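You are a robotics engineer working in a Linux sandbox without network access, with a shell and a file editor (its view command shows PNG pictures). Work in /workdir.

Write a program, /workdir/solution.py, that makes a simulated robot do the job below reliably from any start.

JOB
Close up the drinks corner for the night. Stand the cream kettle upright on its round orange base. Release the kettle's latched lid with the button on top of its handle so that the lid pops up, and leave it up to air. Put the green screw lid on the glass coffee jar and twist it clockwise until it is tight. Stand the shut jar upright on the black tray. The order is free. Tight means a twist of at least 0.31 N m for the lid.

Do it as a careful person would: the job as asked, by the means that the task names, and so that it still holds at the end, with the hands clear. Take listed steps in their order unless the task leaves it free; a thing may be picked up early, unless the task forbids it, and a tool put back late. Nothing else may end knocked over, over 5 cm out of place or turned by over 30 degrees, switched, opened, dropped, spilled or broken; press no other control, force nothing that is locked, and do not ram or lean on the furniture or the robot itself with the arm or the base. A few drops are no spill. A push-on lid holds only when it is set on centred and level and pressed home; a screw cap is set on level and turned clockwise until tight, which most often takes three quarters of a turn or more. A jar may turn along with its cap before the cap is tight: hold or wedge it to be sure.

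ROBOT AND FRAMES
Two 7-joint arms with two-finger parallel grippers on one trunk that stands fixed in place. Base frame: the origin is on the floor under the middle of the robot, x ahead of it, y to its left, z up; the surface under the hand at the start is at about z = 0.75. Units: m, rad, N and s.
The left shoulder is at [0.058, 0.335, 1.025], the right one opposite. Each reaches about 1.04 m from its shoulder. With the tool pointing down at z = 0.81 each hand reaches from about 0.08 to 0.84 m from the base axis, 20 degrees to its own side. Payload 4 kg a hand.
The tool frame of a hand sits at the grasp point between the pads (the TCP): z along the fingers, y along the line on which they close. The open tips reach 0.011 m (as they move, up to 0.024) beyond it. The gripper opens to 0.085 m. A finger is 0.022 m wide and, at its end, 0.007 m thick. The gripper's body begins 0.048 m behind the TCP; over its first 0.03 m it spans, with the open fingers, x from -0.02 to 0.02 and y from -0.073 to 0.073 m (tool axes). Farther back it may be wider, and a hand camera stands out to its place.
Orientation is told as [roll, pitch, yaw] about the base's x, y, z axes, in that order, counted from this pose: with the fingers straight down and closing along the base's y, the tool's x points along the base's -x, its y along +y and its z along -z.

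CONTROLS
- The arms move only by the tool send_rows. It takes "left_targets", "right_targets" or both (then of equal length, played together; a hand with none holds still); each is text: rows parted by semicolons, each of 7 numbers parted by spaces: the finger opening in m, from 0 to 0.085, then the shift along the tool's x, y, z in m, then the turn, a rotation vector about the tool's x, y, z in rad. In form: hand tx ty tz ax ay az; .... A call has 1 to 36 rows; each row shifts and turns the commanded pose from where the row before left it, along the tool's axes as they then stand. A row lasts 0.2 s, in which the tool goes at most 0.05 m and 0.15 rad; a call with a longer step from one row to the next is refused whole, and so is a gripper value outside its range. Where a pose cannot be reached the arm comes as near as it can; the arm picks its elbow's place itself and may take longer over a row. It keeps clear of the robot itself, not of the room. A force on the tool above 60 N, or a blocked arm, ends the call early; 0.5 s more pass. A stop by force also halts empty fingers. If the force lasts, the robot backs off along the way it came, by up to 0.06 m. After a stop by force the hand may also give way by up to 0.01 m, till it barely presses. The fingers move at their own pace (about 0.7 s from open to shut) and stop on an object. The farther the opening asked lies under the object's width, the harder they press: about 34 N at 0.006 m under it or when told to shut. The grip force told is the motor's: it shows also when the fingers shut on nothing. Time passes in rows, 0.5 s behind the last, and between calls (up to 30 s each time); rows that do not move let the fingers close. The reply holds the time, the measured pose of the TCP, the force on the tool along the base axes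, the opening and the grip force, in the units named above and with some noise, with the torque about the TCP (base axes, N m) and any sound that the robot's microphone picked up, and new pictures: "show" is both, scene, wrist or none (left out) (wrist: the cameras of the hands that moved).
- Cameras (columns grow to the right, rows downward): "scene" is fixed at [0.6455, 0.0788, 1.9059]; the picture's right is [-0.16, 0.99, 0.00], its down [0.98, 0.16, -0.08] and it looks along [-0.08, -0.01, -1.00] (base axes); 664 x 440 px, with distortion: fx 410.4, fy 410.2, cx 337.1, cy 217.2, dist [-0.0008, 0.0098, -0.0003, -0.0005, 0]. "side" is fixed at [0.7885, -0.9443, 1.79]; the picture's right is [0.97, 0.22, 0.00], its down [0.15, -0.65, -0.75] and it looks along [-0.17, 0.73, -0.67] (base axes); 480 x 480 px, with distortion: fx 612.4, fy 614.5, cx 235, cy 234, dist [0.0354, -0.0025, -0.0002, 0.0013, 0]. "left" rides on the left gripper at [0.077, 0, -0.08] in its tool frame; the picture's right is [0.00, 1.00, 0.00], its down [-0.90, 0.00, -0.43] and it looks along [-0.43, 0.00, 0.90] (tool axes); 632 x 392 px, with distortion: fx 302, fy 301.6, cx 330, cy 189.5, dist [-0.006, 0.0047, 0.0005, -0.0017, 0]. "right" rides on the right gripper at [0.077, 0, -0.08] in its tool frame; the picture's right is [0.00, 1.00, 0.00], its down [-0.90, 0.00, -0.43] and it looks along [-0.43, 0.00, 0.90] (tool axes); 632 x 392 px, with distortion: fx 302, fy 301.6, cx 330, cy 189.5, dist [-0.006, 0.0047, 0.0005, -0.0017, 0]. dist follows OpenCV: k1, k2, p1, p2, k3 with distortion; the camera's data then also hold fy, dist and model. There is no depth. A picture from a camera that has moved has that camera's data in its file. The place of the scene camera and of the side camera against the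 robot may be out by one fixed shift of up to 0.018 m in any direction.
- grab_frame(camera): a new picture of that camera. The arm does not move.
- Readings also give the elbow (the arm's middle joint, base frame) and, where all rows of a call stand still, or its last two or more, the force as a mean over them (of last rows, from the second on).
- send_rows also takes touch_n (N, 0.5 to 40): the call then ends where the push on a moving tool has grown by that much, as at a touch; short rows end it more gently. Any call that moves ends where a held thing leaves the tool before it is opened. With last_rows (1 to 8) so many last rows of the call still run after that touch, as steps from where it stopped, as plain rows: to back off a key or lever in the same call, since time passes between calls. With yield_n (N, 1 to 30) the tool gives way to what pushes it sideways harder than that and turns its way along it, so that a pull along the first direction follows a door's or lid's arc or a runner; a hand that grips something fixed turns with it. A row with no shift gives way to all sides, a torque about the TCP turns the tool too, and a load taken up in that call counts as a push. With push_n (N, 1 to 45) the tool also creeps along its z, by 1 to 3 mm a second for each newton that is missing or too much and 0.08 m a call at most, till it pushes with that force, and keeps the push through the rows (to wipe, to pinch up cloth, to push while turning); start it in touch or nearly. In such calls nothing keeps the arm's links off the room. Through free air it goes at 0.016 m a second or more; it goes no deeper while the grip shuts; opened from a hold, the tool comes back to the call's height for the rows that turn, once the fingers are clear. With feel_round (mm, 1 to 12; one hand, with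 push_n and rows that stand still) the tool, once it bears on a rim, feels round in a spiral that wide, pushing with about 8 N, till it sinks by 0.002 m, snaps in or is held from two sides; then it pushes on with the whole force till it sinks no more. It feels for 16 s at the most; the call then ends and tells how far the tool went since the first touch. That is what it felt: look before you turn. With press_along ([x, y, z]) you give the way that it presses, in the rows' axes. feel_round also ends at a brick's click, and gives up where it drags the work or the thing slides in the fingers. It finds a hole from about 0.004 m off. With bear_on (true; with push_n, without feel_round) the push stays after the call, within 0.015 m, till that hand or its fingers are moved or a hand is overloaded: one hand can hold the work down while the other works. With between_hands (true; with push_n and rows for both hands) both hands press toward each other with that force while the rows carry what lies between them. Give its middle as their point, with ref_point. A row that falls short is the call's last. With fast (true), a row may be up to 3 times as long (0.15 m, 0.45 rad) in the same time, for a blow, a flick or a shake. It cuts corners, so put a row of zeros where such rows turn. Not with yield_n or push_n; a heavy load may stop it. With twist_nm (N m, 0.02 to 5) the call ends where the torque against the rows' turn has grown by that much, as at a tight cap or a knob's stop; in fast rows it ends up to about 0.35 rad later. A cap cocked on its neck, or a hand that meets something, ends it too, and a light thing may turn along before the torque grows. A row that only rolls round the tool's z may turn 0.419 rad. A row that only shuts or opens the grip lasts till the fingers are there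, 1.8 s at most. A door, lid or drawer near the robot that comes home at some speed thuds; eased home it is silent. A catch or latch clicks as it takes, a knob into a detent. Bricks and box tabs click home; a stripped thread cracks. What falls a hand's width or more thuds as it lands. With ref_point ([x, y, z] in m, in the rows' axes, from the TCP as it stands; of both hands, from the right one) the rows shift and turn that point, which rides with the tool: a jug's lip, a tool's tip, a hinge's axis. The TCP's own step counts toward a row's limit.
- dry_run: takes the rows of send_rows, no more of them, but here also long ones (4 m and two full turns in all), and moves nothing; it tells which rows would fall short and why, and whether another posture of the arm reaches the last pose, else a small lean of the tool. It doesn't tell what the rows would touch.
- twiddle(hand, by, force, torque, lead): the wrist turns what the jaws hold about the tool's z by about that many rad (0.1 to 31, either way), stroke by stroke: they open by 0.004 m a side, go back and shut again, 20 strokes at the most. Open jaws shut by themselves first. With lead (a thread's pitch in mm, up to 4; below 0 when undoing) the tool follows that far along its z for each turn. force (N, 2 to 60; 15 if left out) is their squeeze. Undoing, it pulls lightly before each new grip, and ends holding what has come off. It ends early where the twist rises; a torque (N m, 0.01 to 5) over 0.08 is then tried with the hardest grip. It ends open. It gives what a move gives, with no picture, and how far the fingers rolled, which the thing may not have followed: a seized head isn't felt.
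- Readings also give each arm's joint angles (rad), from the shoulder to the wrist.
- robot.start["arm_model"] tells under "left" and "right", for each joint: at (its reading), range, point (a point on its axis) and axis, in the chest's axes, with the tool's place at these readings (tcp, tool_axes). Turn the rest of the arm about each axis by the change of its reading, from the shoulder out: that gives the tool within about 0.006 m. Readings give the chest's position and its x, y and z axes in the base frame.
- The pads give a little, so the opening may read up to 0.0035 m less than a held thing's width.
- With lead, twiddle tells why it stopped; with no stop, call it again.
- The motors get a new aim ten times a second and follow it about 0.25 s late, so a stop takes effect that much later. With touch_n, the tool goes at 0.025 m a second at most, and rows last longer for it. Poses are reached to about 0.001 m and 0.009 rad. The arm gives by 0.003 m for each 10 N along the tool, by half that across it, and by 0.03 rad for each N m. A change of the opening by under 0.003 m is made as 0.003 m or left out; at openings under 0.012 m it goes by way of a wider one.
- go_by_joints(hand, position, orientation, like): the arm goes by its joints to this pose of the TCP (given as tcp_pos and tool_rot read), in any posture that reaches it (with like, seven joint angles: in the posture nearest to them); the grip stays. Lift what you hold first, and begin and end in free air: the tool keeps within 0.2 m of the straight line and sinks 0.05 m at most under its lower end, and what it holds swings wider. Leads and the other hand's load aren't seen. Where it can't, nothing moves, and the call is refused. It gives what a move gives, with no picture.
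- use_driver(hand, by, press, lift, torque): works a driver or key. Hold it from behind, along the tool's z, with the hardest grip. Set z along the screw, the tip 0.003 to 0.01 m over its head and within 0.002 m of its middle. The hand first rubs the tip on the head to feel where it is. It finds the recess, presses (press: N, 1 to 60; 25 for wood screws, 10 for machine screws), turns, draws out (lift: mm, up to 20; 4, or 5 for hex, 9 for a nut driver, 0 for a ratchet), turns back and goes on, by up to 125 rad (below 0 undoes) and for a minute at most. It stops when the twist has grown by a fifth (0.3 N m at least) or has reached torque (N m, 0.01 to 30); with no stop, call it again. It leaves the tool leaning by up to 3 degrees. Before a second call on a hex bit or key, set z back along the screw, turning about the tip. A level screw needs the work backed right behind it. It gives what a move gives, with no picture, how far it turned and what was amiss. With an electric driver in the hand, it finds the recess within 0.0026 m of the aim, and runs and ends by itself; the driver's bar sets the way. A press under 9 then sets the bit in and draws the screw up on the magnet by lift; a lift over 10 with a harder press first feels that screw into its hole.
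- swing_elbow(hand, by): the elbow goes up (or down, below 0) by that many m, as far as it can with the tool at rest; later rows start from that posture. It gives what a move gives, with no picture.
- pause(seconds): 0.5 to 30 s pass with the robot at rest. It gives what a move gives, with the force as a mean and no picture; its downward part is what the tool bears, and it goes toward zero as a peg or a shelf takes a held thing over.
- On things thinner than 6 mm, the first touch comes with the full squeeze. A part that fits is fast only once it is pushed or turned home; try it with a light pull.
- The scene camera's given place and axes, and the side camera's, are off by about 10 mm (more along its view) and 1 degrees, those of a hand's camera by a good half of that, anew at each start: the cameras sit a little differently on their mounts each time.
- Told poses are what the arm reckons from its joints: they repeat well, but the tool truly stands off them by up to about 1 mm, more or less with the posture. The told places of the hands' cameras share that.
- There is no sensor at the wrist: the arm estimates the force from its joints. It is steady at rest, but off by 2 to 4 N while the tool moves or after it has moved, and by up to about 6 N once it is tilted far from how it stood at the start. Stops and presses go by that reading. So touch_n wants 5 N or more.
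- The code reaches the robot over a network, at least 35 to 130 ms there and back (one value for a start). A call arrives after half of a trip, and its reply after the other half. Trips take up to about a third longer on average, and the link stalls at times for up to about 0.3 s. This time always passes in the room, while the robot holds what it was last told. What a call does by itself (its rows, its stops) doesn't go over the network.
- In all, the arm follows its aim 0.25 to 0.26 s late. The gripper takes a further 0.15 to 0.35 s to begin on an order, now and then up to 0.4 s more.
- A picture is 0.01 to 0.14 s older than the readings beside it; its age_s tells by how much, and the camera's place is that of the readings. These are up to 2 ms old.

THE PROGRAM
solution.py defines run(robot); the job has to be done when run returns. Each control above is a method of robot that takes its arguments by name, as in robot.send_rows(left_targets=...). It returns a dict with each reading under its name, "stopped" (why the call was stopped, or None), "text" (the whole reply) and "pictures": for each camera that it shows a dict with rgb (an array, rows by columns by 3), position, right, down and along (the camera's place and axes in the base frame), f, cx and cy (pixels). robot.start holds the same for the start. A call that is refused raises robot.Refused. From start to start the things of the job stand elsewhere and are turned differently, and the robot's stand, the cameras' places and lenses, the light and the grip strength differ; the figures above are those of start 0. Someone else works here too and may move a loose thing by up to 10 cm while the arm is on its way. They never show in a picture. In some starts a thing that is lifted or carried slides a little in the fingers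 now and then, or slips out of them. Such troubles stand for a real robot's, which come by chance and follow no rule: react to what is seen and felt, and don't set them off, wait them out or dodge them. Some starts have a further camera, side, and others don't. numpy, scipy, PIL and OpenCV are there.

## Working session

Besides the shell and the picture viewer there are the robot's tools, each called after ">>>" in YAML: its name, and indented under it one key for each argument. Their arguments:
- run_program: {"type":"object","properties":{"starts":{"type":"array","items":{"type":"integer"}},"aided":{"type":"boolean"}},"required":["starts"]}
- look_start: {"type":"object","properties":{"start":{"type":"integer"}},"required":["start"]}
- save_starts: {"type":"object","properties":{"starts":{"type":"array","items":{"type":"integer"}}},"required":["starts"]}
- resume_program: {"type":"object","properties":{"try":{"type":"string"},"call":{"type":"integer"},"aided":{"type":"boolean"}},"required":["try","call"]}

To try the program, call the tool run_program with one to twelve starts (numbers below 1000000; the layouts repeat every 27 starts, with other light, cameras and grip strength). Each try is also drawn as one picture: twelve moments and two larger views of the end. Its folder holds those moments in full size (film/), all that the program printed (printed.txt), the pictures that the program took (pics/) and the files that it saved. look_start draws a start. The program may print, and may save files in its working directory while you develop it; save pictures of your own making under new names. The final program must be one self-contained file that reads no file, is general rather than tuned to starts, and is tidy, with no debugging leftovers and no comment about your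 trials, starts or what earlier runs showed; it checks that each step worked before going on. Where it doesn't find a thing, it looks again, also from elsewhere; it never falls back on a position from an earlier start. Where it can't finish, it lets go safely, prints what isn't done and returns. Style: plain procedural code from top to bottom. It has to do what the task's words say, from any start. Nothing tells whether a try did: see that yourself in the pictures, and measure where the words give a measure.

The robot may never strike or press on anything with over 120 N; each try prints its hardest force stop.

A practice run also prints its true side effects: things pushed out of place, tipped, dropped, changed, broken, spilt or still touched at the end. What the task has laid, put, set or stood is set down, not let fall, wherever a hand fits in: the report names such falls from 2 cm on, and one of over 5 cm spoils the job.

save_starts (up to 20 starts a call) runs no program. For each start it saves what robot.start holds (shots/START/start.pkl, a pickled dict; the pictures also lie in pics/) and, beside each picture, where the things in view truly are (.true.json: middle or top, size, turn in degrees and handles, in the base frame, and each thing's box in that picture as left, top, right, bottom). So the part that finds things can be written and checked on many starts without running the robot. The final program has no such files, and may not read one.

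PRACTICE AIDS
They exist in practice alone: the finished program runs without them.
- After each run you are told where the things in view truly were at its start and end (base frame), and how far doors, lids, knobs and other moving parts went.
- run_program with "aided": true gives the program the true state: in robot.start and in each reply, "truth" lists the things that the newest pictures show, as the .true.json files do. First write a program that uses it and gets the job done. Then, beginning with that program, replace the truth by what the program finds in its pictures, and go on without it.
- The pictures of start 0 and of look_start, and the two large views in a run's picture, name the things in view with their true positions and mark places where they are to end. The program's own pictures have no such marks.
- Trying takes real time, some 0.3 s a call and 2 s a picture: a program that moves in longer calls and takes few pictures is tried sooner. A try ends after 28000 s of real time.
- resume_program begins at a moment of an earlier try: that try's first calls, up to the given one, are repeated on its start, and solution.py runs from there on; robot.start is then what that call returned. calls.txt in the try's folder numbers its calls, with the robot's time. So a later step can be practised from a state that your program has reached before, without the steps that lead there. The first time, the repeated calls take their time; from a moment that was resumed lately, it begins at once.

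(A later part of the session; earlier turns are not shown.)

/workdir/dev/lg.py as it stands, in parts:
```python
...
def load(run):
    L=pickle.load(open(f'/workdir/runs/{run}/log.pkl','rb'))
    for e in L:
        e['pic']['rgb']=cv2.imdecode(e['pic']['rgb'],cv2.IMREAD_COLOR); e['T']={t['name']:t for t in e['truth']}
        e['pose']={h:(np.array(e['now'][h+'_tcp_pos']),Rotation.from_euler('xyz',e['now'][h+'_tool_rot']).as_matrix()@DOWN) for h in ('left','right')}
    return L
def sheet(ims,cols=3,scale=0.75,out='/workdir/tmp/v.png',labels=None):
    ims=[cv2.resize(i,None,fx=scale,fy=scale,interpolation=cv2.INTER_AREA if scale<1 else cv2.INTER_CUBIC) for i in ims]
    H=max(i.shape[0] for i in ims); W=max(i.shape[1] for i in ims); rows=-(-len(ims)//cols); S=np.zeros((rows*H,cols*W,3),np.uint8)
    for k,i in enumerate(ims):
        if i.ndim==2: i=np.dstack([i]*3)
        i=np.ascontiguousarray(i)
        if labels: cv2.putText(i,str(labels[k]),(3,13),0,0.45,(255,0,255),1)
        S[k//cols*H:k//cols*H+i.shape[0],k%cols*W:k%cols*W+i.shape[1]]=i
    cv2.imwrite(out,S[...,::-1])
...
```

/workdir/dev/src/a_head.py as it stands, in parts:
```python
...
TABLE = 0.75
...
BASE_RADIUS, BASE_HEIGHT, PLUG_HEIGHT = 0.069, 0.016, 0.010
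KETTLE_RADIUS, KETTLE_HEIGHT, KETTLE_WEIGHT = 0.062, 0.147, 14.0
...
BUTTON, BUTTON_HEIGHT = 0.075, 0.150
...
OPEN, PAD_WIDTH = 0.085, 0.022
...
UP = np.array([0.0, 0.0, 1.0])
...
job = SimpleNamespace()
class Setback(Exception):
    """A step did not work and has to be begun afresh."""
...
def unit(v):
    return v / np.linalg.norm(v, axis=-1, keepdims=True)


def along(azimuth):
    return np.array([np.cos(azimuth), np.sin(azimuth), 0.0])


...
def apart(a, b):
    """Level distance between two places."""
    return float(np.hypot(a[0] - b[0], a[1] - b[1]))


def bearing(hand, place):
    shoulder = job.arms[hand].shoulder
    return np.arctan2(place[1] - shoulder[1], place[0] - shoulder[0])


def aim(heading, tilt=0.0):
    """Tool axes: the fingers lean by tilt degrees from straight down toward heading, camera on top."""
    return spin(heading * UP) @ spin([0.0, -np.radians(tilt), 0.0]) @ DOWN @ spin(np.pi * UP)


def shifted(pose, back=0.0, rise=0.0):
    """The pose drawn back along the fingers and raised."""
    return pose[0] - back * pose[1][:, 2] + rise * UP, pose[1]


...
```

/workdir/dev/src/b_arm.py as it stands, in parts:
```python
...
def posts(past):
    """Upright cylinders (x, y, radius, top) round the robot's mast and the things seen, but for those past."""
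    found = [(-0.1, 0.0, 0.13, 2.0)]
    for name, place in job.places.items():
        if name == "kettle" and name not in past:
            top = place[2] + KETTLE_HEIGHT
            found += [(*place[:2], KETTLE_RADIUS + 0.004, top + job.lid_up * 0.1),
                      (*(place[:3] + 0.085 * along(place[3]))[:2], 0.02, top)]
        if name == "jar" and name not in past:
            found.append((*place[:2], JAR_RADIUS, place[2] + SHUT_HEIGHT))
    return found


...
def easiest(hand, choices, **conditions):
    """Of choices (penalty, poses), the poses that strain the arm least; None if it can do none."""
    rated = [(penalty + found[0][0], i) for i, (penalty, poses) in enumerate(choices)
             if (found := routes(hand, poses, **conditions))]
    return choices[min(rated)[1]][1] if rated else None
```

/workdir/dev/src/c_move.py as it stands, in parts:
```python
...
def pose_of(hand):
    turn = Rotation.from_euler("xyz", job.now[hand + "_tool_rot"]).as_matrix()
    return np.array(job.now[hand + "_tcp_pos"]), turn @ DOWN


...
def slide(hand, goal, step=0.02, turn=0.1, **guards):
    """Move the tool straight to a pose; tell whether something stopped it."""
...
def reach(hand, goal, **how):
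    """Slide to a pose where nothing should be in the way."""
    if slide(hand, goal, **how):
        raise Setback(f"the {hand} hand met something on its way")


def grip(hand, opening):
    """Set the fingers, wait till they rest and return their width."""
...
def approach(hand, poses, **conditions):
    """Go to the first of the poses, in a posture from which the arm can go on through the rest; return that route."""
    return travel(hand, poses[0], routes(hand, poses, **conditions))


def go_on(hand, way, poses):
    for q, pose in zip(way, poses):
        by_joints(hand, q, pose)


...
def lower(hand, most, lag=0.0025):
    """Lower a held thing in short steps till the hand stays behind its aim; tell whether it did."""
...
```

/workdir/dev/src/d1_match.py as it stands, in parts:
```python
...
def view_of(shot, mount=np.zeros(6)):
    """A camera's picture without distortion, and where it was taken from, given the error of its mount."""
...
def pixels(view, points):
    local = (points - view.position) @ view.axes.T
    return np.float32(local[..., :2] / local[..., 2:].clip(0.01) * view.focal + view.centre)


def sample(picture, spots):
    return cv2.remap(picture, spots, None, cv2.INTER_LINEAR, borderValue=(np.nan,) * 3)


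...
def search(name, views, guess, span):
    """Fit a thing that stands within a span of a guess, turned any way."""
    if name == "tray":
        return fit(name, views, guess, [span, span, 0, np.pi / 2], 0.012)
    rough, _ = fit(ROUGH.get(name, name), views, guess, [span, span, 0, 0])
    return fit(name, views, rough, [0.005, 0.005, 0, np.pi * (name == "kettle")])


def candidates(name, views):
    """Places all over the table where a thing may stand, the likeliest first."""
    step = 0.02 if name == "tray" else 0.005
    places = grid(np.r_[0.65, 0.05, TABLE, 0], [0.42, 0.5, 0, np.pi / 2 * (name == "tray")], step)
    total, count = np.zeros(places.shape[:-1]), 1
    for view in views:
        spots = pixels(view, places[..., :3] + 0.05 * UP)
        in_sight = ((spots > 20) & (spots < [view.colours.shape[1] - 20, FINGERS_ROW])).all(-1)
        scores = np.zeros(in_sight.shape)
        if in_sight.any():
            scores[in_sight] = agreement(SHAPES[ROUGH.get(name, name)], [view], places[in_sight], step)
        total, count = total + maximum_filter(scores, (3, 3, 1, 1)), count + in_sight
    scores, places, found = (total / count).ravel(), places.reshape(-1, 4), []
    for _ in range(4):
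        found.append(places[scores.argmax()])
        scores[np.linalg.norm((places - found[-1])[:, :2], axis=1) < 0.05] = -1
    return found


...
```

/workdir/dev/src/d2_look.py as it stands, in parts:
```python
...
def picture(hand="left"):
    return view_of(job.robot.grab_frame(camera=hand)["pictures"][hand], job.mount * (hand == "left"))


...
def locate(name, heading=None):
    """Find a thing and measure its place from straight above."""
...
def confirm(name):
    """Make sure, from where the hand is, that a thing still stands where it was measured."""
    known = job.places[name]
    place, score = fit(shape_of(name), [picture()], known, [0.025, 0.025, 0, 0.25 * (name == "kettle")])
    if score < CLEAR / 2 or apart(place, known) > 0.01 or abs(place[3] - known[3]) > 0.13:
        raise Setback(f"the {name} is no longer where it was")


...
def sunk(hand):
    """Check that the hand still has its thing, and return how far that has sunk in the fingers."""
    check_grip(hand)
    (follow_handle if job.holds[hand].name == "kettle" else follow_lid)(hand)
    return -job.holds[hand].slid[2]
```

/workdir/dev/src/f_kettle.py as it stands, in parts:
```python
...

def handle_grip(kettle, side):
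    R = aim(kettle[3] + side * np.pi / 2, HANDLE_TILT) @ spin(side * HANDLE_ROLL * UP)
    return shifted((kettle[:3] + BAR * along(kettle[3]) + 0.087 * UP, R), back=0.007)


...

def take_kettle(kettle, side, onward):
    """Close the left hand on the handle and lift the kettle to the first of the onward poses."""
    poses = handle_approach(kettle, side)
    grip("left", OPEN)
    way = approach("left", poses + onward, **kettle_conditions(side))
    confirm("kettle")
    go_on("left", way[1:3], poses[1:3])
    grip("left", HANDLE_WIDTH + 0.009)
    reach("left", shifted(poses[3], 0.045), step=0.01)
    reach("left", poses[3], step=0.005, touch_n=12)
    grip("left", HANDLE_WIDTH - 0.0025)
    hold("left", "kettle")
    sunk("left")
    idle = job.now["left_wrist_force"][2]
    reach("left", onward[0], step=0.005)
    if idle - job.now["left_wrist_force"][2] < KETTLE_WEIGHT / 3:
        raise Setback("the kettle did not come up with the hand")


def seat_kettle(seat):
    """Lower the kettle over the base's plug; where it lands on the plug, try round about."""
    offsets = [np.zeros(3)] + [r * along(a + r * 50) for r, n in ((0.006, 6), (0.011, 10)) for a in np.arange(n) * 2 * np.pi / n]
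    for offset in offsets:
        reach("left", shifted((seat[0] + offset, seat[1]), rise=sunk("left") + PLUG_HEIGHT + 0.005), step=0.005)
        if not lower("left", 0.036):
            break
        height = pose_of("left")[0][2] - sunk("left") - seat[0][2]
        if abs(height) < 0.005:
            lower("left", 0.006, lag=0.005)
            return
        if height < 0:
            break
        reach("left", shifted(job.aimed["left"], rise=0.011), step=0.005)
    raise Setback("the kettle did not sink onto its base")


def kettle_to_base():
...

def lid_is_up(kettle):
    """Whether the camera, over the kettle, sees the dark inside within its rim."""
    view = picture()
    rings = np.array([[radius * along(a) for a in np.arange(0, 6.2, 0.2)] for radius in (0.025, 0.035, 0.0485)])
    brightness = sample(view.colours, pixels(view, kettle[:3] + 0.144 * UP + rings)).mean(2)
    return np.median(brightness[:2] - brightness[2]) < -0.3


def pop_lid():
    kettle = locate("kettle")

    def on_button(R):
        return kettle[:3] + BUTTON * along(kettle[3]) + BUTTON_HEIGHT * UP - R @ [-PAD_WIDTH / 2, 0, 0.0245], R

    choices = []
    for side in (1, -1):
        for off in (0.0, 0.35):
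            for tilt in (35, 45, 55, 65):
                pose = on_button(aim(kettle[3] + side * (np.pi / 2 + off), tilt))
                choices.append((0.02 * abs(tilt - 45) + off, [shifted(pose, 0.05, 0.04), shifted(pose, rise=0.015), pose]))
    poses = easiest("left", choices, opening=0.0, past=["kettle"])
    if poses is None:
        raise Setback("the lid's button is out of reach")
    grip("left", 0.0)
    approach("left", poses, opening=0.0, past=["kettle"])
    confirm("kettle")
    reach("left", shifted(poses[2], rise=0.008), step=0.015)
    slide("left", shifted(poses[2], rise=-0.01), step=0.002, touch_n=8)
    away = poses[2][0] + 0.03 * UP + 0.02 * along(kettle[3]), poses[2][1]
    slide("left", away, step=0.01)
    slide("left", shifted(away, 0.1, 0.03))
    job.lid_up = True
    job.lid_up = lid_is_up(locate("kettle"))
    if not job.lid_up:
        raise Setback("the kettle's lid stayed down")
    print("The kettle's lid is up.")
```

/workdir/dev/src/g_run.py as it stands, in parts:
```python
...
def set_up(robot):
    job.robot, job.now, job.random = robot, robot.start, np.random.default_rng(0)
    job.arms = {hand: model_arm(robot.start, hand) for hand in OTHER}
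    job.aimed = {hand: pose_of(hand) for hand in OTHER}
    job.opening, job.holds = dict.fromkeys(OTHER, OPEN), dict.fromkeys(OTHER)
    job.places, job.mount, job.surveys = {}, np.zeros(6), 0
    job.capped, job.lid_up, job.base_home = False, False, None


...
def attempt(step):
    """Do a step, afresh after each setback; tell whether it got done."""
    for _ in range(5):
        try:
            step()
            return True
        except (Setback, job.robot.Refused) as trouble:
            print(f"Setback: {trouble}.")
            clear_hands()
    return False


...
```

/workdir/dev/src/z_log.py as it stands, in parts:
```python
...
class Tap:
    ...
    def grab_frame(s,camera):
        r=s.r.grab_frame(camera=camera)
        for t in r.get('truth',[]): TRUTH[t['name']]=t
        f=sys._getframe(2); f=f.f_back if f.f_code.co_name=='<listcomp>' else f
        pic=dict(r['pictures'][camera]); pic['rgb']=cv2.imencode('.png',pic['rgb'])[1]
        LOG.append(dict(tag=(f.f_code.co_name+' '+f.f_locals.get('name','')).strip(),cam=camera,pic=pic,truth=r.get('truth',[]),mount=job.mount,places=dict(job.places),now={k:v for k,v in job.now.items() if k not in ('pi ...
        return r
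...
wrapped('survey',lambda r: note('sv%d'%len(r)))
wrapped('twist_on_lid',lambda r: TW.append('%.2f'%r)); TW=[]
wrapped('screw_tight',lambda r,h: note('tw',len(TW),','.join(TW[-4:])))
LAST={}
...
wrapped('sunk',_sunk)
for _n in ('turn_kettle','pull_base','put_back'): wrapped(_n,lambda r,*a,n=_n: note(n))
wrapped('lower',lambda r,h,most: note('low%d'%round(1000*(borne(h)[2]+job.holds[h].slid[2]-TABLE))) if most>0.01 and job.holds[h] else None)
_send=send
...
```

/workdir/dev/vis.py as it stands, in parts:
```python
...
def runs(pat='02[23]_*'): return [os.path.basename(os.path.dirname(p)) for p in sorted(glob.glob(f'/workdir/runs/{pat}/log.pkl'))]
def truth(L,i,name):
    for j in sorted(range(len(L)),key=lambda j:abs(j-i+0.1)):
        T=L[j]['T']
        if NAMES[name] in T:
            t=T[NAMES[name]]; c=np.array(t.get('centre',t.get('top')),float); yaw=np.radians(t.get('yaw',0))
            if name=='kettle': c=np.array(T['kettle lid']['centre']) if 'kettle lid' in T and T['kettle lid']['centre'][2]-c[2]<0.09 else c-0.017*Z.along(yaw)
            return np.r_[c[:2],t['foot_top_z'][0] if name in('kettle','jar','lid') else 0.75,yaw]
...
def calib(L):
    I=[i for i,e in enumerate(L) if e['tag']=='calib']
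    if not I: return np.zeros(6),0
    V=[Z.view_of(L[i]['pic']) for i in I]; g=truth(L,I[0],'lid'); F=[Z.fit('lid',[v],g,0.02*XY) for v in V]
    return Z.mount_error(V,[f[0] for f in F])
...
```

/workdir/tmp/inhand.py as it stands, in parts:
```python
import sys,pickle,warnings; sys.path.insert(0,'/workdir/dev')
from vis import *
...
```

>>> run_program:
  starts: [27,28,41,53]
  aided: true

```text
start 27: the program ran to its end; ended at 475 s after 278 calls; force stops 0; side effects: none; picture: runs/026_start27/film.png
truly, at the start (base frame, m): electric kettle middle [0.74, 0.123, 0.824], turned -90.0 degrees; kettle base top [0.933, 0.252, 0.766], turned -9.0 degrees; kettle lid middle [0.74, 0.14, 0.896], turned to 0.0 degrees (shut 0.0, open 80.0); coffee jar middle [0.383, 0.208, 0.804], turned 120.0 degrees; tea tray top [0.479, -0.115, 0.755], turned 96.0 degrees; desk light switch rocker middle [0.23, 0.484, 1.143], turned to 7.0 degrees (shut -7.0, open 7.0); leather tray middle [0.479, -0.115, 0.761], turned 96.0 degrees; lid middle [0.52, 0.2, 0.763], turned -90.0 degrees; kettle lid button middle [0.74, 0.067, 0.898], slid to -0.0 (shut 0.0, open 0.003)
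truly, at the end (base frame, m): electric kettle middle [0.928, 0.238, 0.84], turned -104.0 degrees; kettle base top [0.933, 0.252, 0.766], turned -9.0 degrees; kettle lid middle [0.92, 0.206, 0.973], turned to 80.0 degrees (shut 0.0, open 80.0); coffee jar middle [0.478, -0.117, 0.809], turned 115.0 degrees; tea tray top [0.479, -0.115, 0.755], turned 96.0 degrees; teaspoon middle [0.682, -0.678, 0.757], turned -2.0 degrees; lid middle [0.478, -0.117, 0.853], turned 82.0 degrees; kettle lid button middle [0.914, 0.183, 0.914], slid to -0.0 (shut 0.0, open 0.003); cleaning cloth middle [0.795, -0.511, 0.755], its own corners [[0.647, -0.462, 0.751], [0.783, -0.645, 0.751], [0.926, -0.57, 0.754], [0.794, -0.392, 0.773]], 66% lying open; desk light switch rocker middle [0.23, 0.484, 1.143], turned to 7.0 degrees (shut -7.0, open 7.0)
truly, parts that move: kettle lid turns from 0 (shut) to 80 (open) degrees: 0 at the start, 0 to 80 on the way, 80 at the end; desk light switch rocker turns from -7 (shut) to 7 (open) degrees: 7 at the start, 7 to 7 on the way, 7 at the end; kettle lid button slides from 0 (shut) to 3 (open) mm: -0 at the start, -0 to 2.9 on the way, -0 at the end; kettle switch turns from 0 (shut) to 14 (open) degrees: -0 at the start, -0 to -0 on the way, 0 at the end; earbud case lid turns from 0 (shut) to 100 (open) degrees: -0 at the start, -0 to -0 on the way, -0 at the end; top desk drawer slides from 0 (shut) to 360 (open) mm: 0 at the start, 0 to 0 on the way, 0 at the end
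sv6 cal7/0.3 tw 18 0.48,0.47,0.29,0.86 The lid is screwed on with 0.91 N m.
MOVED tray [-54,122] 2 t243 The jar stands on the tray.
low16 The kettle stands on its base.
Setback: the kettle's lid stayed down.
  at t374 pic59 ['pop_lid'] None
Setback: the kettle's lid stayed down.
  at t397 pic64 ['pop_lid'] None
Setback: the kettle's lid stayed down.
  at t420 pic69 ['pop_lid'] None
Setback: the kettle's lid stayed down.
  at t443 pic74 ['pop_lid'] None
Setback: the kettle's lid stayed down.
  at t466 pic79 ['pop_lid'] None
Not done: popping the kettle's lid.

start 28: the program ran to its end; ended at 450 s after 273 calls; force stops 0; side effects: none; picture: runs/026_start28/film.png
truly, at the start (base frame, m): electric kettle middle [0.69, 0.123, 0.824], turned -90.0 degrees; kettle base top [0.887, 0.247, 0.766], turned -88.0 degrees; kettle lid middle [0.69, 0.14, 0.896], turned to 0.0 degrees (shut 0.0, open 80.0); coffee jar middle [0.415, 0.286, 0.804], turned -80.0 degrees; tea tray top [0.423, -0.069, 0.755], turned 63.0 degrees; desk light switch rocker middle [0.18, 0.485, 1.143], turned to 7.0 degrees (shut -7.0, open 7.0); leather tray middle [0.423, -0.069, 0.761], turned 63.0 degrees; kettle lid button middle [0.69, 0.067, 0.898], slid to -0.0 (shut 0.0, open 0.003); lid middle [0.47, 0.2, 0.763], turned -90.0 degrees; kettle switch middle [0.69, 0.061, 0.765], turned to -0.0 degrees (shut 0.0, open 14.0)
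truly, at the end (base frame, m): electric kettle middle [0.887, 0.228, 0.84], turned -92.0 degrees; kettle base top [0.887, 0.246, 0.766], turned -88.0 degrees; kettle lid middle [0.886, 0.196, 0.973], turned to 80.0 degrees (shut 0.0, open 80.0); coffee jar middle [0.425, -0.071, 0.809], turned -56.0 degrees; tea tray top [0.423, -0.069, 0.755], turned 63.0 degrees; teaspoon middle [0.632, -0.678, 0.757], turned -2.0 degrees; lid middle [0.425, -0.071, 0.853], turned 0.0 degrees; cleaning cloth middle [0.745, -0.511, 0.755], its own corners [[0.597, -0.462, 0.751], [0.733, -0.645, 0.751], [0.876, -0.57, 0.754], [0.744, -0.392, 0.773]], 66% lying open; kettle lid button middle [0.885, 0.172, 0.914], slid to -0.0 (shut 0.0, open 0.003); tea bag middle [0.597, -0.76, 0.76]; bamboo dish middle [0.66, -0.758, 0.757], turned -89.0 degrees; mobile phone middle [0.663, 0.329, 0.755], turned -84.0 degrees
truly, parts that move: kettle lid turns from 0 (shut) to 80 (open) degrees: 0 at the start, 0 to 80 on the way, 80 at the end; desk light switch rocker turns from -7 (shut) to 7 (open) degrees: 7 at the start, 7 to 7 on the way, 7 at the end; kettle lid button slides from 0 (shut) to 3 (open) mm: -0 at the start, -0 to 3 on the way, -0 at the end; kettle switch turns from 0 (shut) to 14 (open) degrees: -0 at the start, -0 to -0 on the way, 0 at the end; earbud case lid turns from 0 (shut) to 100 (open) degrees: -0 at the start, -0 to -0 on the way, -0 at the end; top desk drawer slides from 0 (shut) to 360 (open) mm: 0 at the start, 0 to 0 on the way, 0 at the end; middle desk drawer slides from 0 (shut) to 360 (open) mm: 0 at the start, 0 to 0 on the way, 0 at the end
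sv6 cal7/0.6 feel4 tw 34 0.57,0.54,0.58,0.96 The lid is screwed on with 0.82 N m.
REF l [ 0.3  0.4 -1.1  1.2  0.6  1.5 -0.9] MOVED tray [131,225] 3 t251 The jar stands on the tray.
slid kettle [0,0,-6] low19 The kettle stands on its base.
Setback: the kettle's lid stayed down.
  at t381 pic60 ['pop_lid'] None
Setback: the kettle's lid stayed down.
  at t403 pic65 ['pop_lid'] None
Setback: the kettle's lid stayed down.
  at t424 pic70 ['pop_lid'] None
The kettle's lid is up.

start 41: the program ran to its end; ended at 437 s after 282 calls; force stops 0; side effects: none; picture: runs/026_start41/film.png
truly, at the start (base frame, m): electric kettle middle [0.69, 0.173, 0.824], turned -90.0 degrees; kettle base top [0.912, 0.455, 0.766], turned -90.0 degrees; kettle lid middle [0.69, 0.19, 0.896], turned to 0.0 degrees (shut 0.0, open 80.0); coffee jar middle [0.553, 0.273, 0.804], turned -157.0 degrees; tea tray top [0.611, -0.116, 0.755], turned 94.0 degrees; desk light switch rocker middle [0.18, 0.534, 1.143], turned to 7.0 degrees (shut -7.0, open 7.0); lid middle [0.47, 0.25, 0.763], turned -90.0 degrees; kettle lid button middle [0.69, 0.117, 0.898], slid to -0.0 (shut 0.0, open 0.003); mobile phone middle [0.663, 0.379, 0.755], turned -84.0 degrees; leather tray middle [0.611, -0.116, 0.761], turned 94.0 degrees
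truly, at the end (base frame, m): electric kettle middle [0.914, 0.436, 0.84], turned -80.0 degrees; kettle base top [0.912, 0.455, 0.766], turned -90.0 degrees; kettle lid middle [0.92, 0.404, 0.973], turned to 80.0 degrees (shut 0.0, open 80.0); coffee jar middle [0.61, -0.117, 0.809], turned -151.0 degrees; tea tray top [0.611, -0.116, 0.755], turned 94.0 degrees; teaspoon middle [0.632, -0.628, 0.757], turned -2.0 degrees; tea bag middle [0.597, -0.71, 0.76]; tea bag middle [0.66, -0.708, 0.76]; cleaning cloth middle [0.745, -0.461, 0.755], its own corners [[0.597, -0.412, 0.751], [0.733, -0.595, 0.751], [0.876, -0.52, 0.754], [0.744, -0.342, 0.773]], 66% lying open; bamboo dish middle [0.66, -0.708, 0.757], turned -89.0 degrees; lid middle [0.61, -0.117, 0.854], turned 54.0 degrees; tea bag middle [0.723, -0.706, 0.76]
truly, parts that move: kettle lid turns from 0 (shut) to 80 (open) degrees: 0 at the start, 0 to 80 on the way, 80 at the end; desk light switch rocker turns from -7 (shut) to 7 (open) degrees: 7 at the start, 7 to 7 on the way, 7 at the end; kettle lid button slides from 0 (shut) to 3 (open) mm: -0 at the start, -0 to 2.8 on the way, -0 at the end; kettle switch turns from 0 (shut) to 14 (open) degrees: -0 at the start, -0 to -0 on the way, 0 at the end; earbud case lid turns from 0 (shut) to 100 (open) degrees: -0 at the start, -0 to -0 on the way, -0 at the end; top desk drawer slides from 0 (shut) to 360 (open) mm: 0 at the start, 0 to 0 on the way, 0 at the end
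sv6 cal6/0.4 tw 30 0.53,0.62,0.74,0.82 The lid is screwed on with 0.65 N m.
MOVED tray [-18,117] 2 t205 The jar stands on the tray.
low17 The kettle stands on its base.
Setback: the kettle's lid stayed down.
  at t338 pic60 ['pop_lid'] None
Setback: the kettle's lid stayed down.
  at t361 pic65 ['pop_lid'] None
Setback: the kettle's lid stayed down.
  at t383 pic70 ['pop_lid'] None
Setback: the kettle's lid stayed down.
  at t405 pic75 ['pop_lid'] None
Setback: the kettle's lid stayed down.
  at t428 pic80 ['pop_lid'] None
Not done: popping the kettle's lid.

start 53: the program ran to its end; ended at 827 s after 571 calls; force stops 0; side effects: kettle cord was pushed out of place; picture: runs/026_start53/film.png
truly, at the start (base frame, m): electric kettle middle [0.652, 0.145, 0.824], turned 85.0 degrees; kettle base top [0.918, 0.216, 0.766], turned 50.0 degrees; kettle lid middle [0.651, 0.129, 0.896], turned to 0.0 degrees (shut 0.0, open 80.0); coffee jar middle [0.336, -0.01, 0.804], turned -163.0 degrees; tea tray top [0.471, -0.23, 0.755], turned 91.0 degrees; desk light switch rocker middle [0.18, 0.484, 1.143], turned to 7.0 degrees (shut -7.0, open 7.0); kettle lid button middle [0.657, 0.201, 0.898], slid to -0.0 (shut 0.0, open 0.003); leather tray middle [0.471, -0.23, 0.761], turned 91.0 degrees; lid middle [0.47, 0.2, 0.763], turned -90.0 degrees
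truly, at the end (base frame, m): electric kettle middle [0.653, 0.192, 0.824], turned -1.0 degrees; kettle base top [0.988, 0.217, 0.766], turned 84.0 degrees; kettle lid middle [0.685, 0.191, 0.957], turned to 80.0 degrees (shut 0.0, open 80.0); coffee jar middle [0.472, -0.235, 0.809], turned -175.0 degrees; tea tray top [0.471, -0.23, 0.755], turned 91.0 degrees; kettle lid button middle [0.709, 0.191, 0.898], slid to -0.0 (shut 0.0, open 0.003); lid middle [0.472, -0.235, 0.854], turned 63.0 degrees; teaspoon middle [0.632, -0.678, 0.757], turned -2.0 degrees; cleaning cloth middle [0.745, -0.511, 0.755], its own corners [[0.597, -0.462, 0.751], [0.733, -0.645, 0.751], [0.876, -0.57, 0.754], [0.744, -0.392, 0.773]], 66% lying open; tea bag middle [0.597, -0.76, 0.76]; tea bag middle [0.66, -0.758, 0.76]; leather tray middle [0.471, -0.23, 0.761], turned 91.0 degrees; bamboo dish middle [0.66, -0.758, 0.757], turned -89.0 degrees; mobile phone middle [0.663, 0.329, 0.755], turned -84.0 degrees
truly, parts that move: kettle lid turns from 0 (shut) to 80 (open) degrees: 0 at the start, 0 to 80 on the way, 80 at the end; desk light switch rocker turns from -7 (shut) to 7 (open) degrees: 7 at the start, 7 to 7 on the way, 7 at the end; kettle lid button slides from 0 (shut) to 3 (open) mm: -0 at the start, -0 to 0.7 on the way, -0 at the end; kettle switch turns from 0 (shut) to 14 (open) degrees: -0 at the start, -0 to -0 on the way, 0 at the end; earbud case lid turns from 0 (shut) to 100 (open) degrees: -0 at the start, -0 to -0 on the way, -0 at the end; top desk drawer slides from 0 (shut) to 360 (open) mm: 0 at the start, 0 to 0 on the way, 0 at the end; middle desk drawer slides from 0 (shut) to 360 (open) mm: 0 at the start, 0 to 0 on the way, 0 at the end
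sv6 cal7/0.4 REF l [ 0.3  0.2  0.1  1.5 -1.3 -0.2 -1.2] REF l [ 0.3  0.4 -0.4  1.6 -2.  -0.7 -1.2] REF l [ 0.6  0.4 -0.1  1.6 -2.  -0.6 -1.2] REF l [ 0.6  0.4  0.   1.6 -2.  -0.6 -1.2] REF l [ 0.3  0.5 -0.2  1.7 -1.9 -0.6 -1.3] tw 13 0.46,0.53,0.57,0.61 The lid is screwed on with 0.61 N m.
The jar stands on the tray.
turn_kettle slid kettle [0,0,-7] low24 low26 low29 low28 low28 low26 low31 low26 slid kettle [0,0,-10] low31 low31 low32 low32 low32 low33 low32 low32 low33 Setback: the kettle did not sink onto its base.
  at t456 pic91 ['kettle_to_base', 'seat_kettle'] None
low-1 put_back slid kettle [0,0,-6] slid kettle [0,0,-10] low37 slid kettle [0,0,-13] low36 low33 slid kettle [0,0,-10] low32 low31 low32 low31 low32 low32 low34 low33 low34 low34 low33 low34 low34 low33 Setback: the kettle did not sink onto its base.
  at t630 pic145 ['kettle_to_base', 'seat_kettle'] None
low7 put_back MOVED base [69,1] 2 t680 Setback: the kettle stands where it can't be taken.
  at t680 pic151 ['kettle_to_base', 'g', 'turn_kettle'] None
Setback: the kettle stands where it can't be taken.
  at t694 pic154 ['kettle_to_base', 'g', 'turn_kettle'] None
Setback: the kettle stands where it can't be taken.
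  at t708 pic157 ['kettle_to_base', 'g', 'turn_kettle'] None
Setback: the kettle's lid stayed down.
  at t740 pic162 ['pop_lid'] None
Setback: the kettle is no longer where it was.
  at t754 pic165 ['pop_lid', 'confirm'] None
MOVED kettle [-14,51] 2 t766 Setback: the kettle is no longer where it was.
  at t774 pic169 ['pop_lid', 'confirm'] None
Setback: the kettle is no longer where it was.
  at t794 pic172 ['pop_lid', 'confirm'] None
Setback: the kettle is no longer where it was.
  at t815 pic175 ['pop_lid', 'confirm'] None
Not done: standing the kettle on its base.
Not done: popping the kettle's lid.
```

```bash
cd /workdir; cat > dev/sh.py <<'E'
import sys; sys.path.insert(0,'/workdir/dev')
from lg import *
import os,glob
if os.path.exists('/workdir/tmp/v.png'): os.remove('/workdir/tmp/v.png')
ims=[];lab=[]
for a in sys.argv[1:]:
    r,ix=a.split(':'); r=os.path.basename(sorted(glob.glob(f'/workdir/runs/*{r}'))[-1]); L=load(r)
    if ix=='?': print(' '.join(f"{i}:{e['tag'].replace(' ','_')}" for i,e in enumerate(L) if i==0 or e['tag']!=L[i-1]['tag'])); continue
    for i in map(int,ix.split(',')): ims.append(np.uint8(255*(L[i]['pic']['rgb']/255)**0.7)); lab.append(f"{r[9:]} {i} {L[i]['tag']}")
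if ims: n=len(ims); sheet(ims,2 if n<5 else 3 if n<10 else 4,1 if n<3 else 0.8 if n<5 else 0.66 if n<10 else 0.5,labels=lab)
E
python3 dev/sh.py start27:? start53:?; python3 dev/sh.py start27:0,1,2,3,4,5,58 start28:59 start41:59
```

```text
0:survey 6:locate_jar 7:locate_lid 8:calibrate 15:locate_lid 16:locate_jar 18:locate_lid 19:confirm_lid 20:follow_lid 24:locate_tray 26:follow_lid 38:locate_jar 39:locate_tray 40:locate_kettle 41:locate_base 42:confirm_kettle 43:follow_handle 54:locate_kettle 56:confirm_kettle 57:locate_kettle 58:lid_is_up 59:attempt 60:locate_kettle 61:confirm_kettle 62:locate_kettle 63:lid_is_up 64:attempt 65:locate_kettle 66:confirm_kettle 67:locate_kettle 68:lid_is_up 69:attempt 70:locate_kettle 71:confirm_kettle 72:locate_kettle 73:lid_is_up 74:attempt 75:locate_kettle 76:confirm_kettle 77:locate_kettle 78:lid_is_up 79:attempt
0:survey 6:locate_jar 7:locate_lid 8:calibrate 15:locate_lid 16:locate_jar 18:locate_lid 19:confirm_lid 20:follow_lid 24:locate_tray 25:follow_lid 35:locate_jar 36:locate_tray 37:locate_kettle 38:locate_base 39:confirm_kettle 40:locate_kettle 41:locate_base 42:confirm_kettle 43:follow_handle 91:attempt 92:follow_handle 94:locate_kettle 95:locate_base 96:confirm_kettle 97:follow_handle 145:attempt 146:follow_handle 148:locate_kettle 149:locate_base 151:attempt 152:locate_kettle 153:locate_base 154:attempt 155:locate_kettle 156:locate_base 157:attempt 158:locate_kettle 159:confirm_kettle 160:locate_kettle 161:lid_is_up 162:attempt 163:locate_kettle 164:confirm_kettle 165:attempt 166:locate_kettle 168:confirm_kettle 169:attempt 170:locate_kettle 171:confirm_kettle 172:attempt 173:locate_kettle 174:confirm_kettle 175:attempt
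```

View /workdir/tmp/v.png

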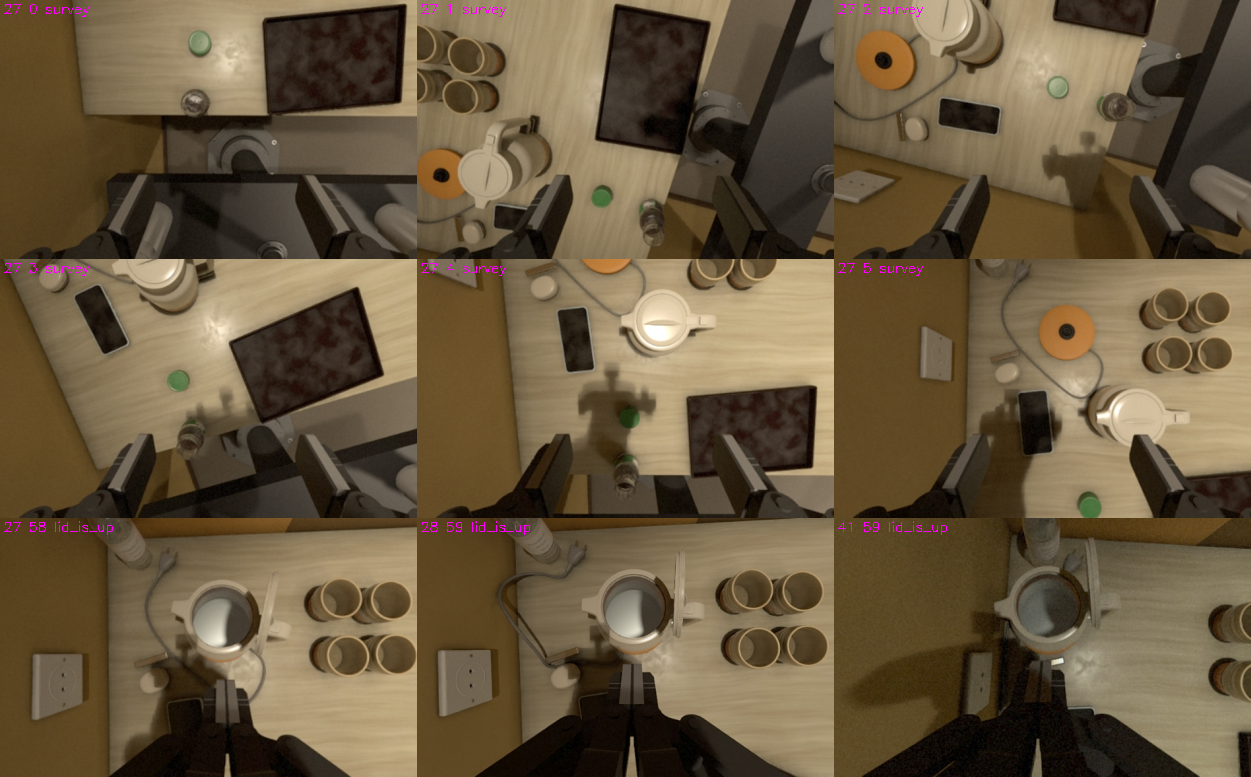

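```bash
cd /workdir; cat > tmp/t1.py <<'E'
import sys,pickle; sys.path.insert(0,'/workdir/dev')
from vis import *
for r in runs('026_*'):
    L=load(r); V=[Z.view_of(e['pic']) for e in L if e['tag']=='survey']; print(r)
    for n in Z.VIEWS:
        g=truth(L,0,n); t=time.time(); C=Z.candidates(n,V); t=time.time()-t
        print('  ',n,'%.1fs'%t,[('%.0f'%(Z.apart(c,g)*1000),'%.0f/%.0f'%(Z.apart(s[0],g)*1000,s[1]*100)) for c in C for s in [Z.search(n,V,c,0.025)]])
    break
rows={}
for r in runs('02[236]_*'):
    L=load(r)
    for i,e in enumerate(L):
        if e['tag'] not in('locate kettle','lid_is_up') or 'kettle lid' not in e['T'] or (r.endswith('53') and i>60): continue
        m=e['mount'] if 'mount' in e else calib(L)[0]; v=Z.view_of(e['pic'],m); k,s=Z.search('kettle',[v],truth(L,i,'kettle'),0.012)
        rings=np.array([[rr*Z.along(a) for a in np.arange(0,6.2,0.2)] for rr in (0.02,0.03,0.036,0.041,0.0485)])
        c=Z.sample(v.colours,Z.pixels(v,k[:3]+0.144*Z.UP+rings)); d=c[:4]-c[4]
        rows.setdefault(e['T']['kettle lid']['now']>40,[]).append(np.r_[np.median(d[...,0],1),np.median(d[...,2]-d[...,0],1),s]*100)
for k,v in rows.items(): print(k,len(v),np.min(v,0),np.max(v,0))
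E
python3 tmp/t1.py; python3 dev/sh.py start53:38,41,43,52,55,58,62,90,95
```

```text
026_start27
   lid 0.6s [('15', '11/46'), ('441', '428/12'), ('273', '264/14'), ('456', '461/6')]
   jar 1.7s [('4', '10/19'), ('193', '200/14'), ('527', '536/19'), ('381', '376/10')]
   tray 0.7s [('139', '111/49'), ('33', '11/67'), ('27', '11/67'), ('53', '67/39')]
   base 1.0s [('18', '12/48'), ('666', '668/18'), ('750', '751/17'), ('608', '611/18')]
   kettle 1.2s [('5', '11/55'), ('129', '129/18'), ('126', '112/22'), ('342', '344/27')]
cal5/0.4 cal5/0.4 cal5/0.4 cal5/0.4 cal5/0.9 cal5/0.9 cal4/0.6 cal4/0.6 cal4/0.6 cal4/0.6 cal5/0.7 cal5/0.9 cal5/0.9 cal5/0.9 cal5/0.9 cal5/0.9 cal5/0.9 cal5/0.9 cal5/0.9 cal5/0.9 cal5/0.2 cal5/0.2 cal5/0.2 cal5/0.2 cal5/0.3 cal5/0.3 False 32 [-1.1 -0.2 -1.5 -8.1 -1.3 -1.3 -1.2 -5.  50.4] [31.4 18.4  2.9  2.1 17.6  9.1  0.1  0.1 77.7]
True 44 [-63.4 -70.7 -91.  -71.5  14.8  10.1  -3.1 -13.7  44.9] [  0.3   5.8   3.1 -22.3  25.5  25.   24.4  16.6  64.8]
```

View /workdir/tmp/v.png

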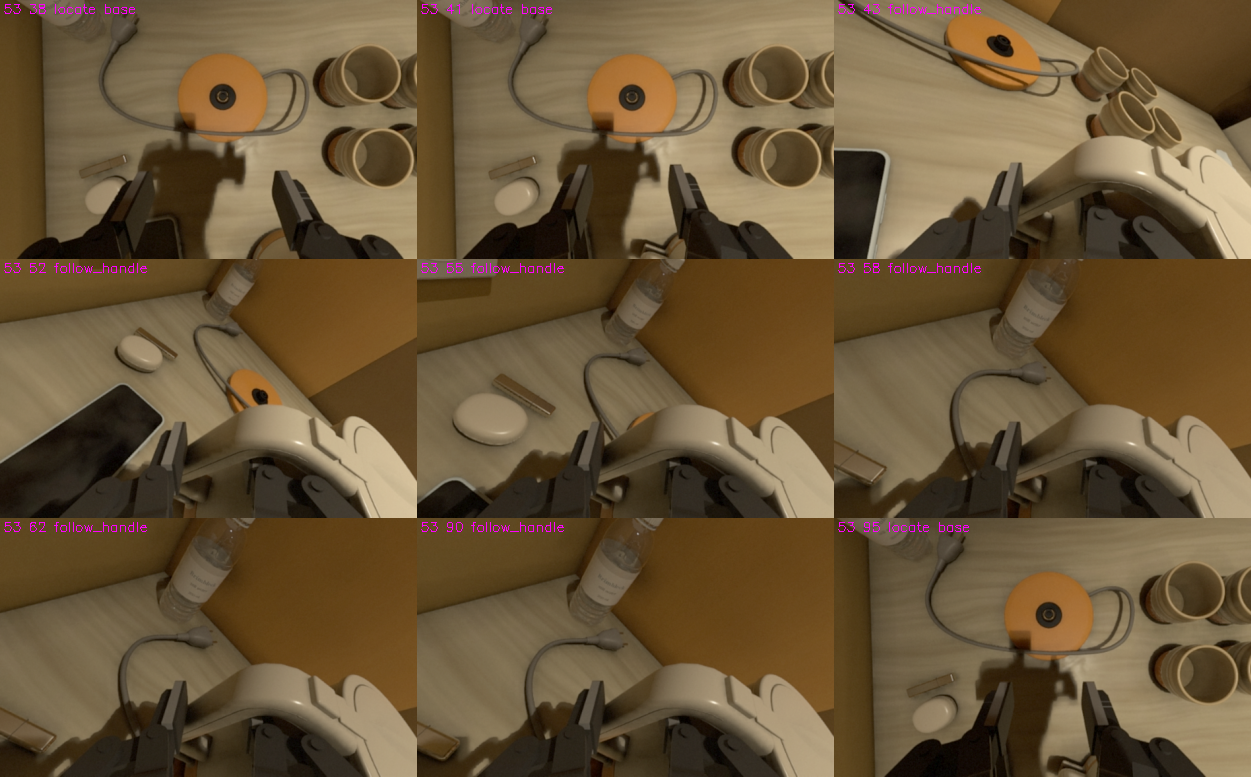

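```bash
cd /workdir; cat > dev/ed.py <<'E'
def sub(f,*pairs):
    s=open('/workdir/dev/src/'+f).read()
    for a,b in pairs:
        assert s.count(a)==1,(f,s.count(a),a); s=s.replace(a,b)
    open('/workdir/dev/src/'+f,'w').write(s)
E
python3 - <<'E'
import sys; sys.path.insert(0,'dev'); from ed import sub
sub('d1_match.py',('step = 0.02 if name == "tray"','step = 0.012 if name == "tray"'))
sub('d2_look.py',('''    return view_of(job.robot.grab_frame(camera=hand)["pictures"][hand], job.mount * (hand == "left"))
''','''    job.view = view_of(job.robot.grab_frame(camera=hand)["pictures"][hand], job.mount * (hand == "left"))
    return job.view


def rings(middle, radii):
    """Points on level circles round a middle, and the logarithms of their colours in the latest picture."""
    points = middle + np.array([[radius * along(a) for a in np.arange(0, 6.25, 0.1)] for radius in radii])
    return points, sample(job.view.colours, pixels(job.view, points))
'''))
s=open('dev/src/f_kettle.py').read()
a=s.index('def lid_is_up'); b=s.index('def pop_lid')
sub('f_kettle.py',(s[a:b],'''def lid_is_up(kettle):
    """Whether the picture from above shows a dark inner wall and bluish water within the kettle's rim."""
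    water, wall, rim = rings(kettle[:3] + 0.144 * UP, (0.03, 0.041, 0.0485))[1]
    return np.median((rim - wall)[:, 0]) + np.median((water - rim) @ [-1, 0, 1]) > 0.22


'''),
('''def pop_lid():
    kettle = locate("kettle")

    def on_button''','''def press_button(kettle):
    def on_button'''),
('''    job.lid_up = True
    job.lid_up = lid_is_up(locate("kettle"))
    if not job.lid_up:
''','''

def pop_lid():
    if not lid_is_up(kettle := locate("kettle")):
        press_button(kettle)
    job.lid_room = True
    if not lid_is_up(locate("kettle")):
'''),
('''def take_kettle(''','''def cord_on(base):
    """The innermost point of a grey cord that the picture from above shows on the base's top; None if that is bare."""
    points, colours = rings(base[:3] + (BASE_HEIGHT + 0.003) * UP, np.arange(0.028, KETTLE_RADIUS, 0.002))
    colours = colours - np.median(colours, (0, 1))
    covered = (colours[..., 0] < -0.2) & (colours @ [1, 0, -1] < -0.4)
    if covered.sum() < 15:
        return None
    return points[covered][:5].mean(0)


def sweep_base(base, cord):
    """Push the cord outward off the base with the shut fingertips, held as steep as the arm's reach allows."""
    outward = unit((cord - base[:3]) * [1, 1, 0])
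    begin, end = (base[:3] + radius * outward + BASE_HEIGHT * UP for radius in (apart(cord, base) - 0.013, BASE_RADIUS + 0.012))
    choices = []
    for tilt in (10, 18, 26, 34, 42):
        for off in (0.0, -0.5, 0.5):
            R = aim(bearing("left", base) + off, tilt)
            choices.append((0.04 * tilt + 0.3 * abs(off), [on_tips(spot, R) for spot in (begin + 0.14 * UP, begin + 0.07 * UP, begin, end)]))
    poses = easiest("left", choices, opening=0.0)
    if poses is None:
        raise Setback("the cord on the base is out of reach")
    grip("left", 0.0)
    go_on("left", approach("left", poses, opening=0.0)[1:2], poses[1:2])
    confirm("base")
    reach("left", shifted(poses[2], rise=0.007))
    lower("left", 0.018, lag=0.0015)
    rise = pose_of("left")[0][2] - poses[2][0][2] + 0.0015
    reach("left", shifted(poses[2], rise=rise))
    slide("left", shifted(poses[3], rise=rise), step=0.004, touch_n=15)
    reach("left", shifted(job.aimed["left"], rise=0.17))


def take_kettle('''),
('''def handle_grip(''','''def on_tips(spot, R):
    """The pose in which the lowest corner of the shut fingers is at a spot."""
    return spot - R @ [-PAD_WIDTH / 2, 0, 0.0245], R


def handle_grip('''),
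('''    def on_button(R):
        return kettle[:3] + BUTTON * along(kettle[3]) + BUTTON_HEIGHT * UP - R @ [-PAD_WIDTH / 2, 0, 0.0245], R

    choices = []
''','''    """Press the button from beside the handle, clear of the lid's swing, and back off."""
    button, choices = kettle[:3] + BUTTON * along(kettle[3]) + BUTTON_HEIGHT * UP, []
'''),
("pose = on_button(aim(","pose = on_tips(button, aim("),
('''    for _ in range(5):
        kettle = locate("kettle")
        base = job.places["base"] if kettle[2] > TABLE else locate("base")
''','''    for turn in range(7):
        kettle = locate("kettle")
        base = job.places["base"] if kettle[2] > TABLE else locate("base")
        if turn < 3 and kettle[2] == TABLE and (cord := cord_on(base)) is not None:
            sweep_base(base, cord)
            continue
'''),
('''        if height < 0:
            break
        reach("left", shifted(job.aimed["left"], rise=0.011), step=0.005)
''','''        reach("left", shifted(job.aimed["left"], rise=0.011), step=0.005)
        if not 0 < height < PLUG_HEIGHT + 0.005:
            break
'''),
("rise=sunk(\"left\") + PLUG_HEIGHT + 0.005), step=0.005)","rise=sunk(\"left\") + PLUG_HEIGHT + 0.008), step=0.005)"))
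sub('b_arm.py',("job.lid_up * 0.1","job.lid_room * 0.1"))
sub('g_run.py',("job.lid_up","job.lid_room"))
sub('z_log.py',("('turn_kettle','pull_base','put_back')","('turn_kettle','pull_base','put_back','sweep_base')"),("if most>0.01 and job.holds[h] else None","if most>0.01 and job.holds[h] else None"),("TW.append('%.2f'%r)","TW.append('%.2f/%.2f'%(job.now['left_moment'][2],-job.now['right_moment'][2]))"),("','.join(TW[-4:])","','.join(TW[-3:]),'F%.0f'%job.now['right_grasp_force']"))
E
dev/mk.sh; cat > tmp/t1.py <<'E'
import sys,pickle; sys.path.insert(0,'/workdir/dev')
from vis import *
o=[];c=[]
for r in runs('02[236]_*'):
    L=load(r)
    if r.startswith('026'):
        V=[Z.view_of(e['pic']) for e in L if e['tag']=='survey']; t=time.time(); print(r,{n:[round(Z.apart(c,truth(L,0,n))*1000) for c in Z.candidates(n,V)[:2]] for n in Z.VIEWS},round(time.time()-t))
    for i,e in enumerate(L):
        if e['tag']=='locate base':
            Z.job.view=v=Z.view_of(e['pic'],e['mount'] if 'mount' in e else calib(L)[0]); b,s=Z.search('base',[v],truth(L,i,'base'),0.012)
            P,col=Z.rings(b[:3]+0.019*Z.UP,np.arange(0.028,0.062,0.002)); col=col-np.median(col,(0,1)); k=Z.cord_on(b)
            c.append((r[9:],int(((col[...,0]<-0.2)&(col@[1,0,-1]<-0.4)).sum()),None if k is None else ((k-b[:3])*1000).round().tolist()))
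print(c)
E
python3 tmp/t1.py
```

```text
026_start27 {'lid': [15, 441], 'jar': [4, 193], 'tray': [21, 136], 'base': [18, 666], 'kettle': [5, 129]} 8
026_start28 {'lid': [7, 186], 'jar': [8, 196], 'tray': [13, 270], 'base': [4, 673], 'kettle': [5, 359]} 7
026_start41 {'lid': [0, 456], 'jar': [4, 341], 'tray': [14, 111], 'base': [3, 761], 'kettle': [5, 294]} 7
026_start53 {'lid': [7, 465], 'jar': [10, 291], 'tray': [35, 31], 'base': [9, 589], 'kettle': [8, 378]} 7
[('2', 0, None), ('2', 0, None), ('3', 0, None), ('3', 0, None), ('11', 0, None), ('11', 0, None), ('14', 0, None), ('24', 0, None), ('24', 0, None), ('24', 0, None), ('4', 0, None), ('4', 0, None), ('5', 0, None), ('5', 0, None), ('8', 0, None), ('8', 0, None), ('27', 0, None), ('28', 0, None), ('41', 0, None), ('53', 33, [-52.0, 10.0, 19.0]), ('53', 34, [-52.0, 10.0, 19.0]), ('53', 27, [-53.0, 11.0, 19.0]), ('53', 83, [-36.0, -10.0, 19.0]), ('53', 81, [-36.0, -10.0, 19.0]), ('53', 77, [-36.0, -10.0, 19.0]), ('53', 77, [-37.0, -9.0, 19.0])]
```

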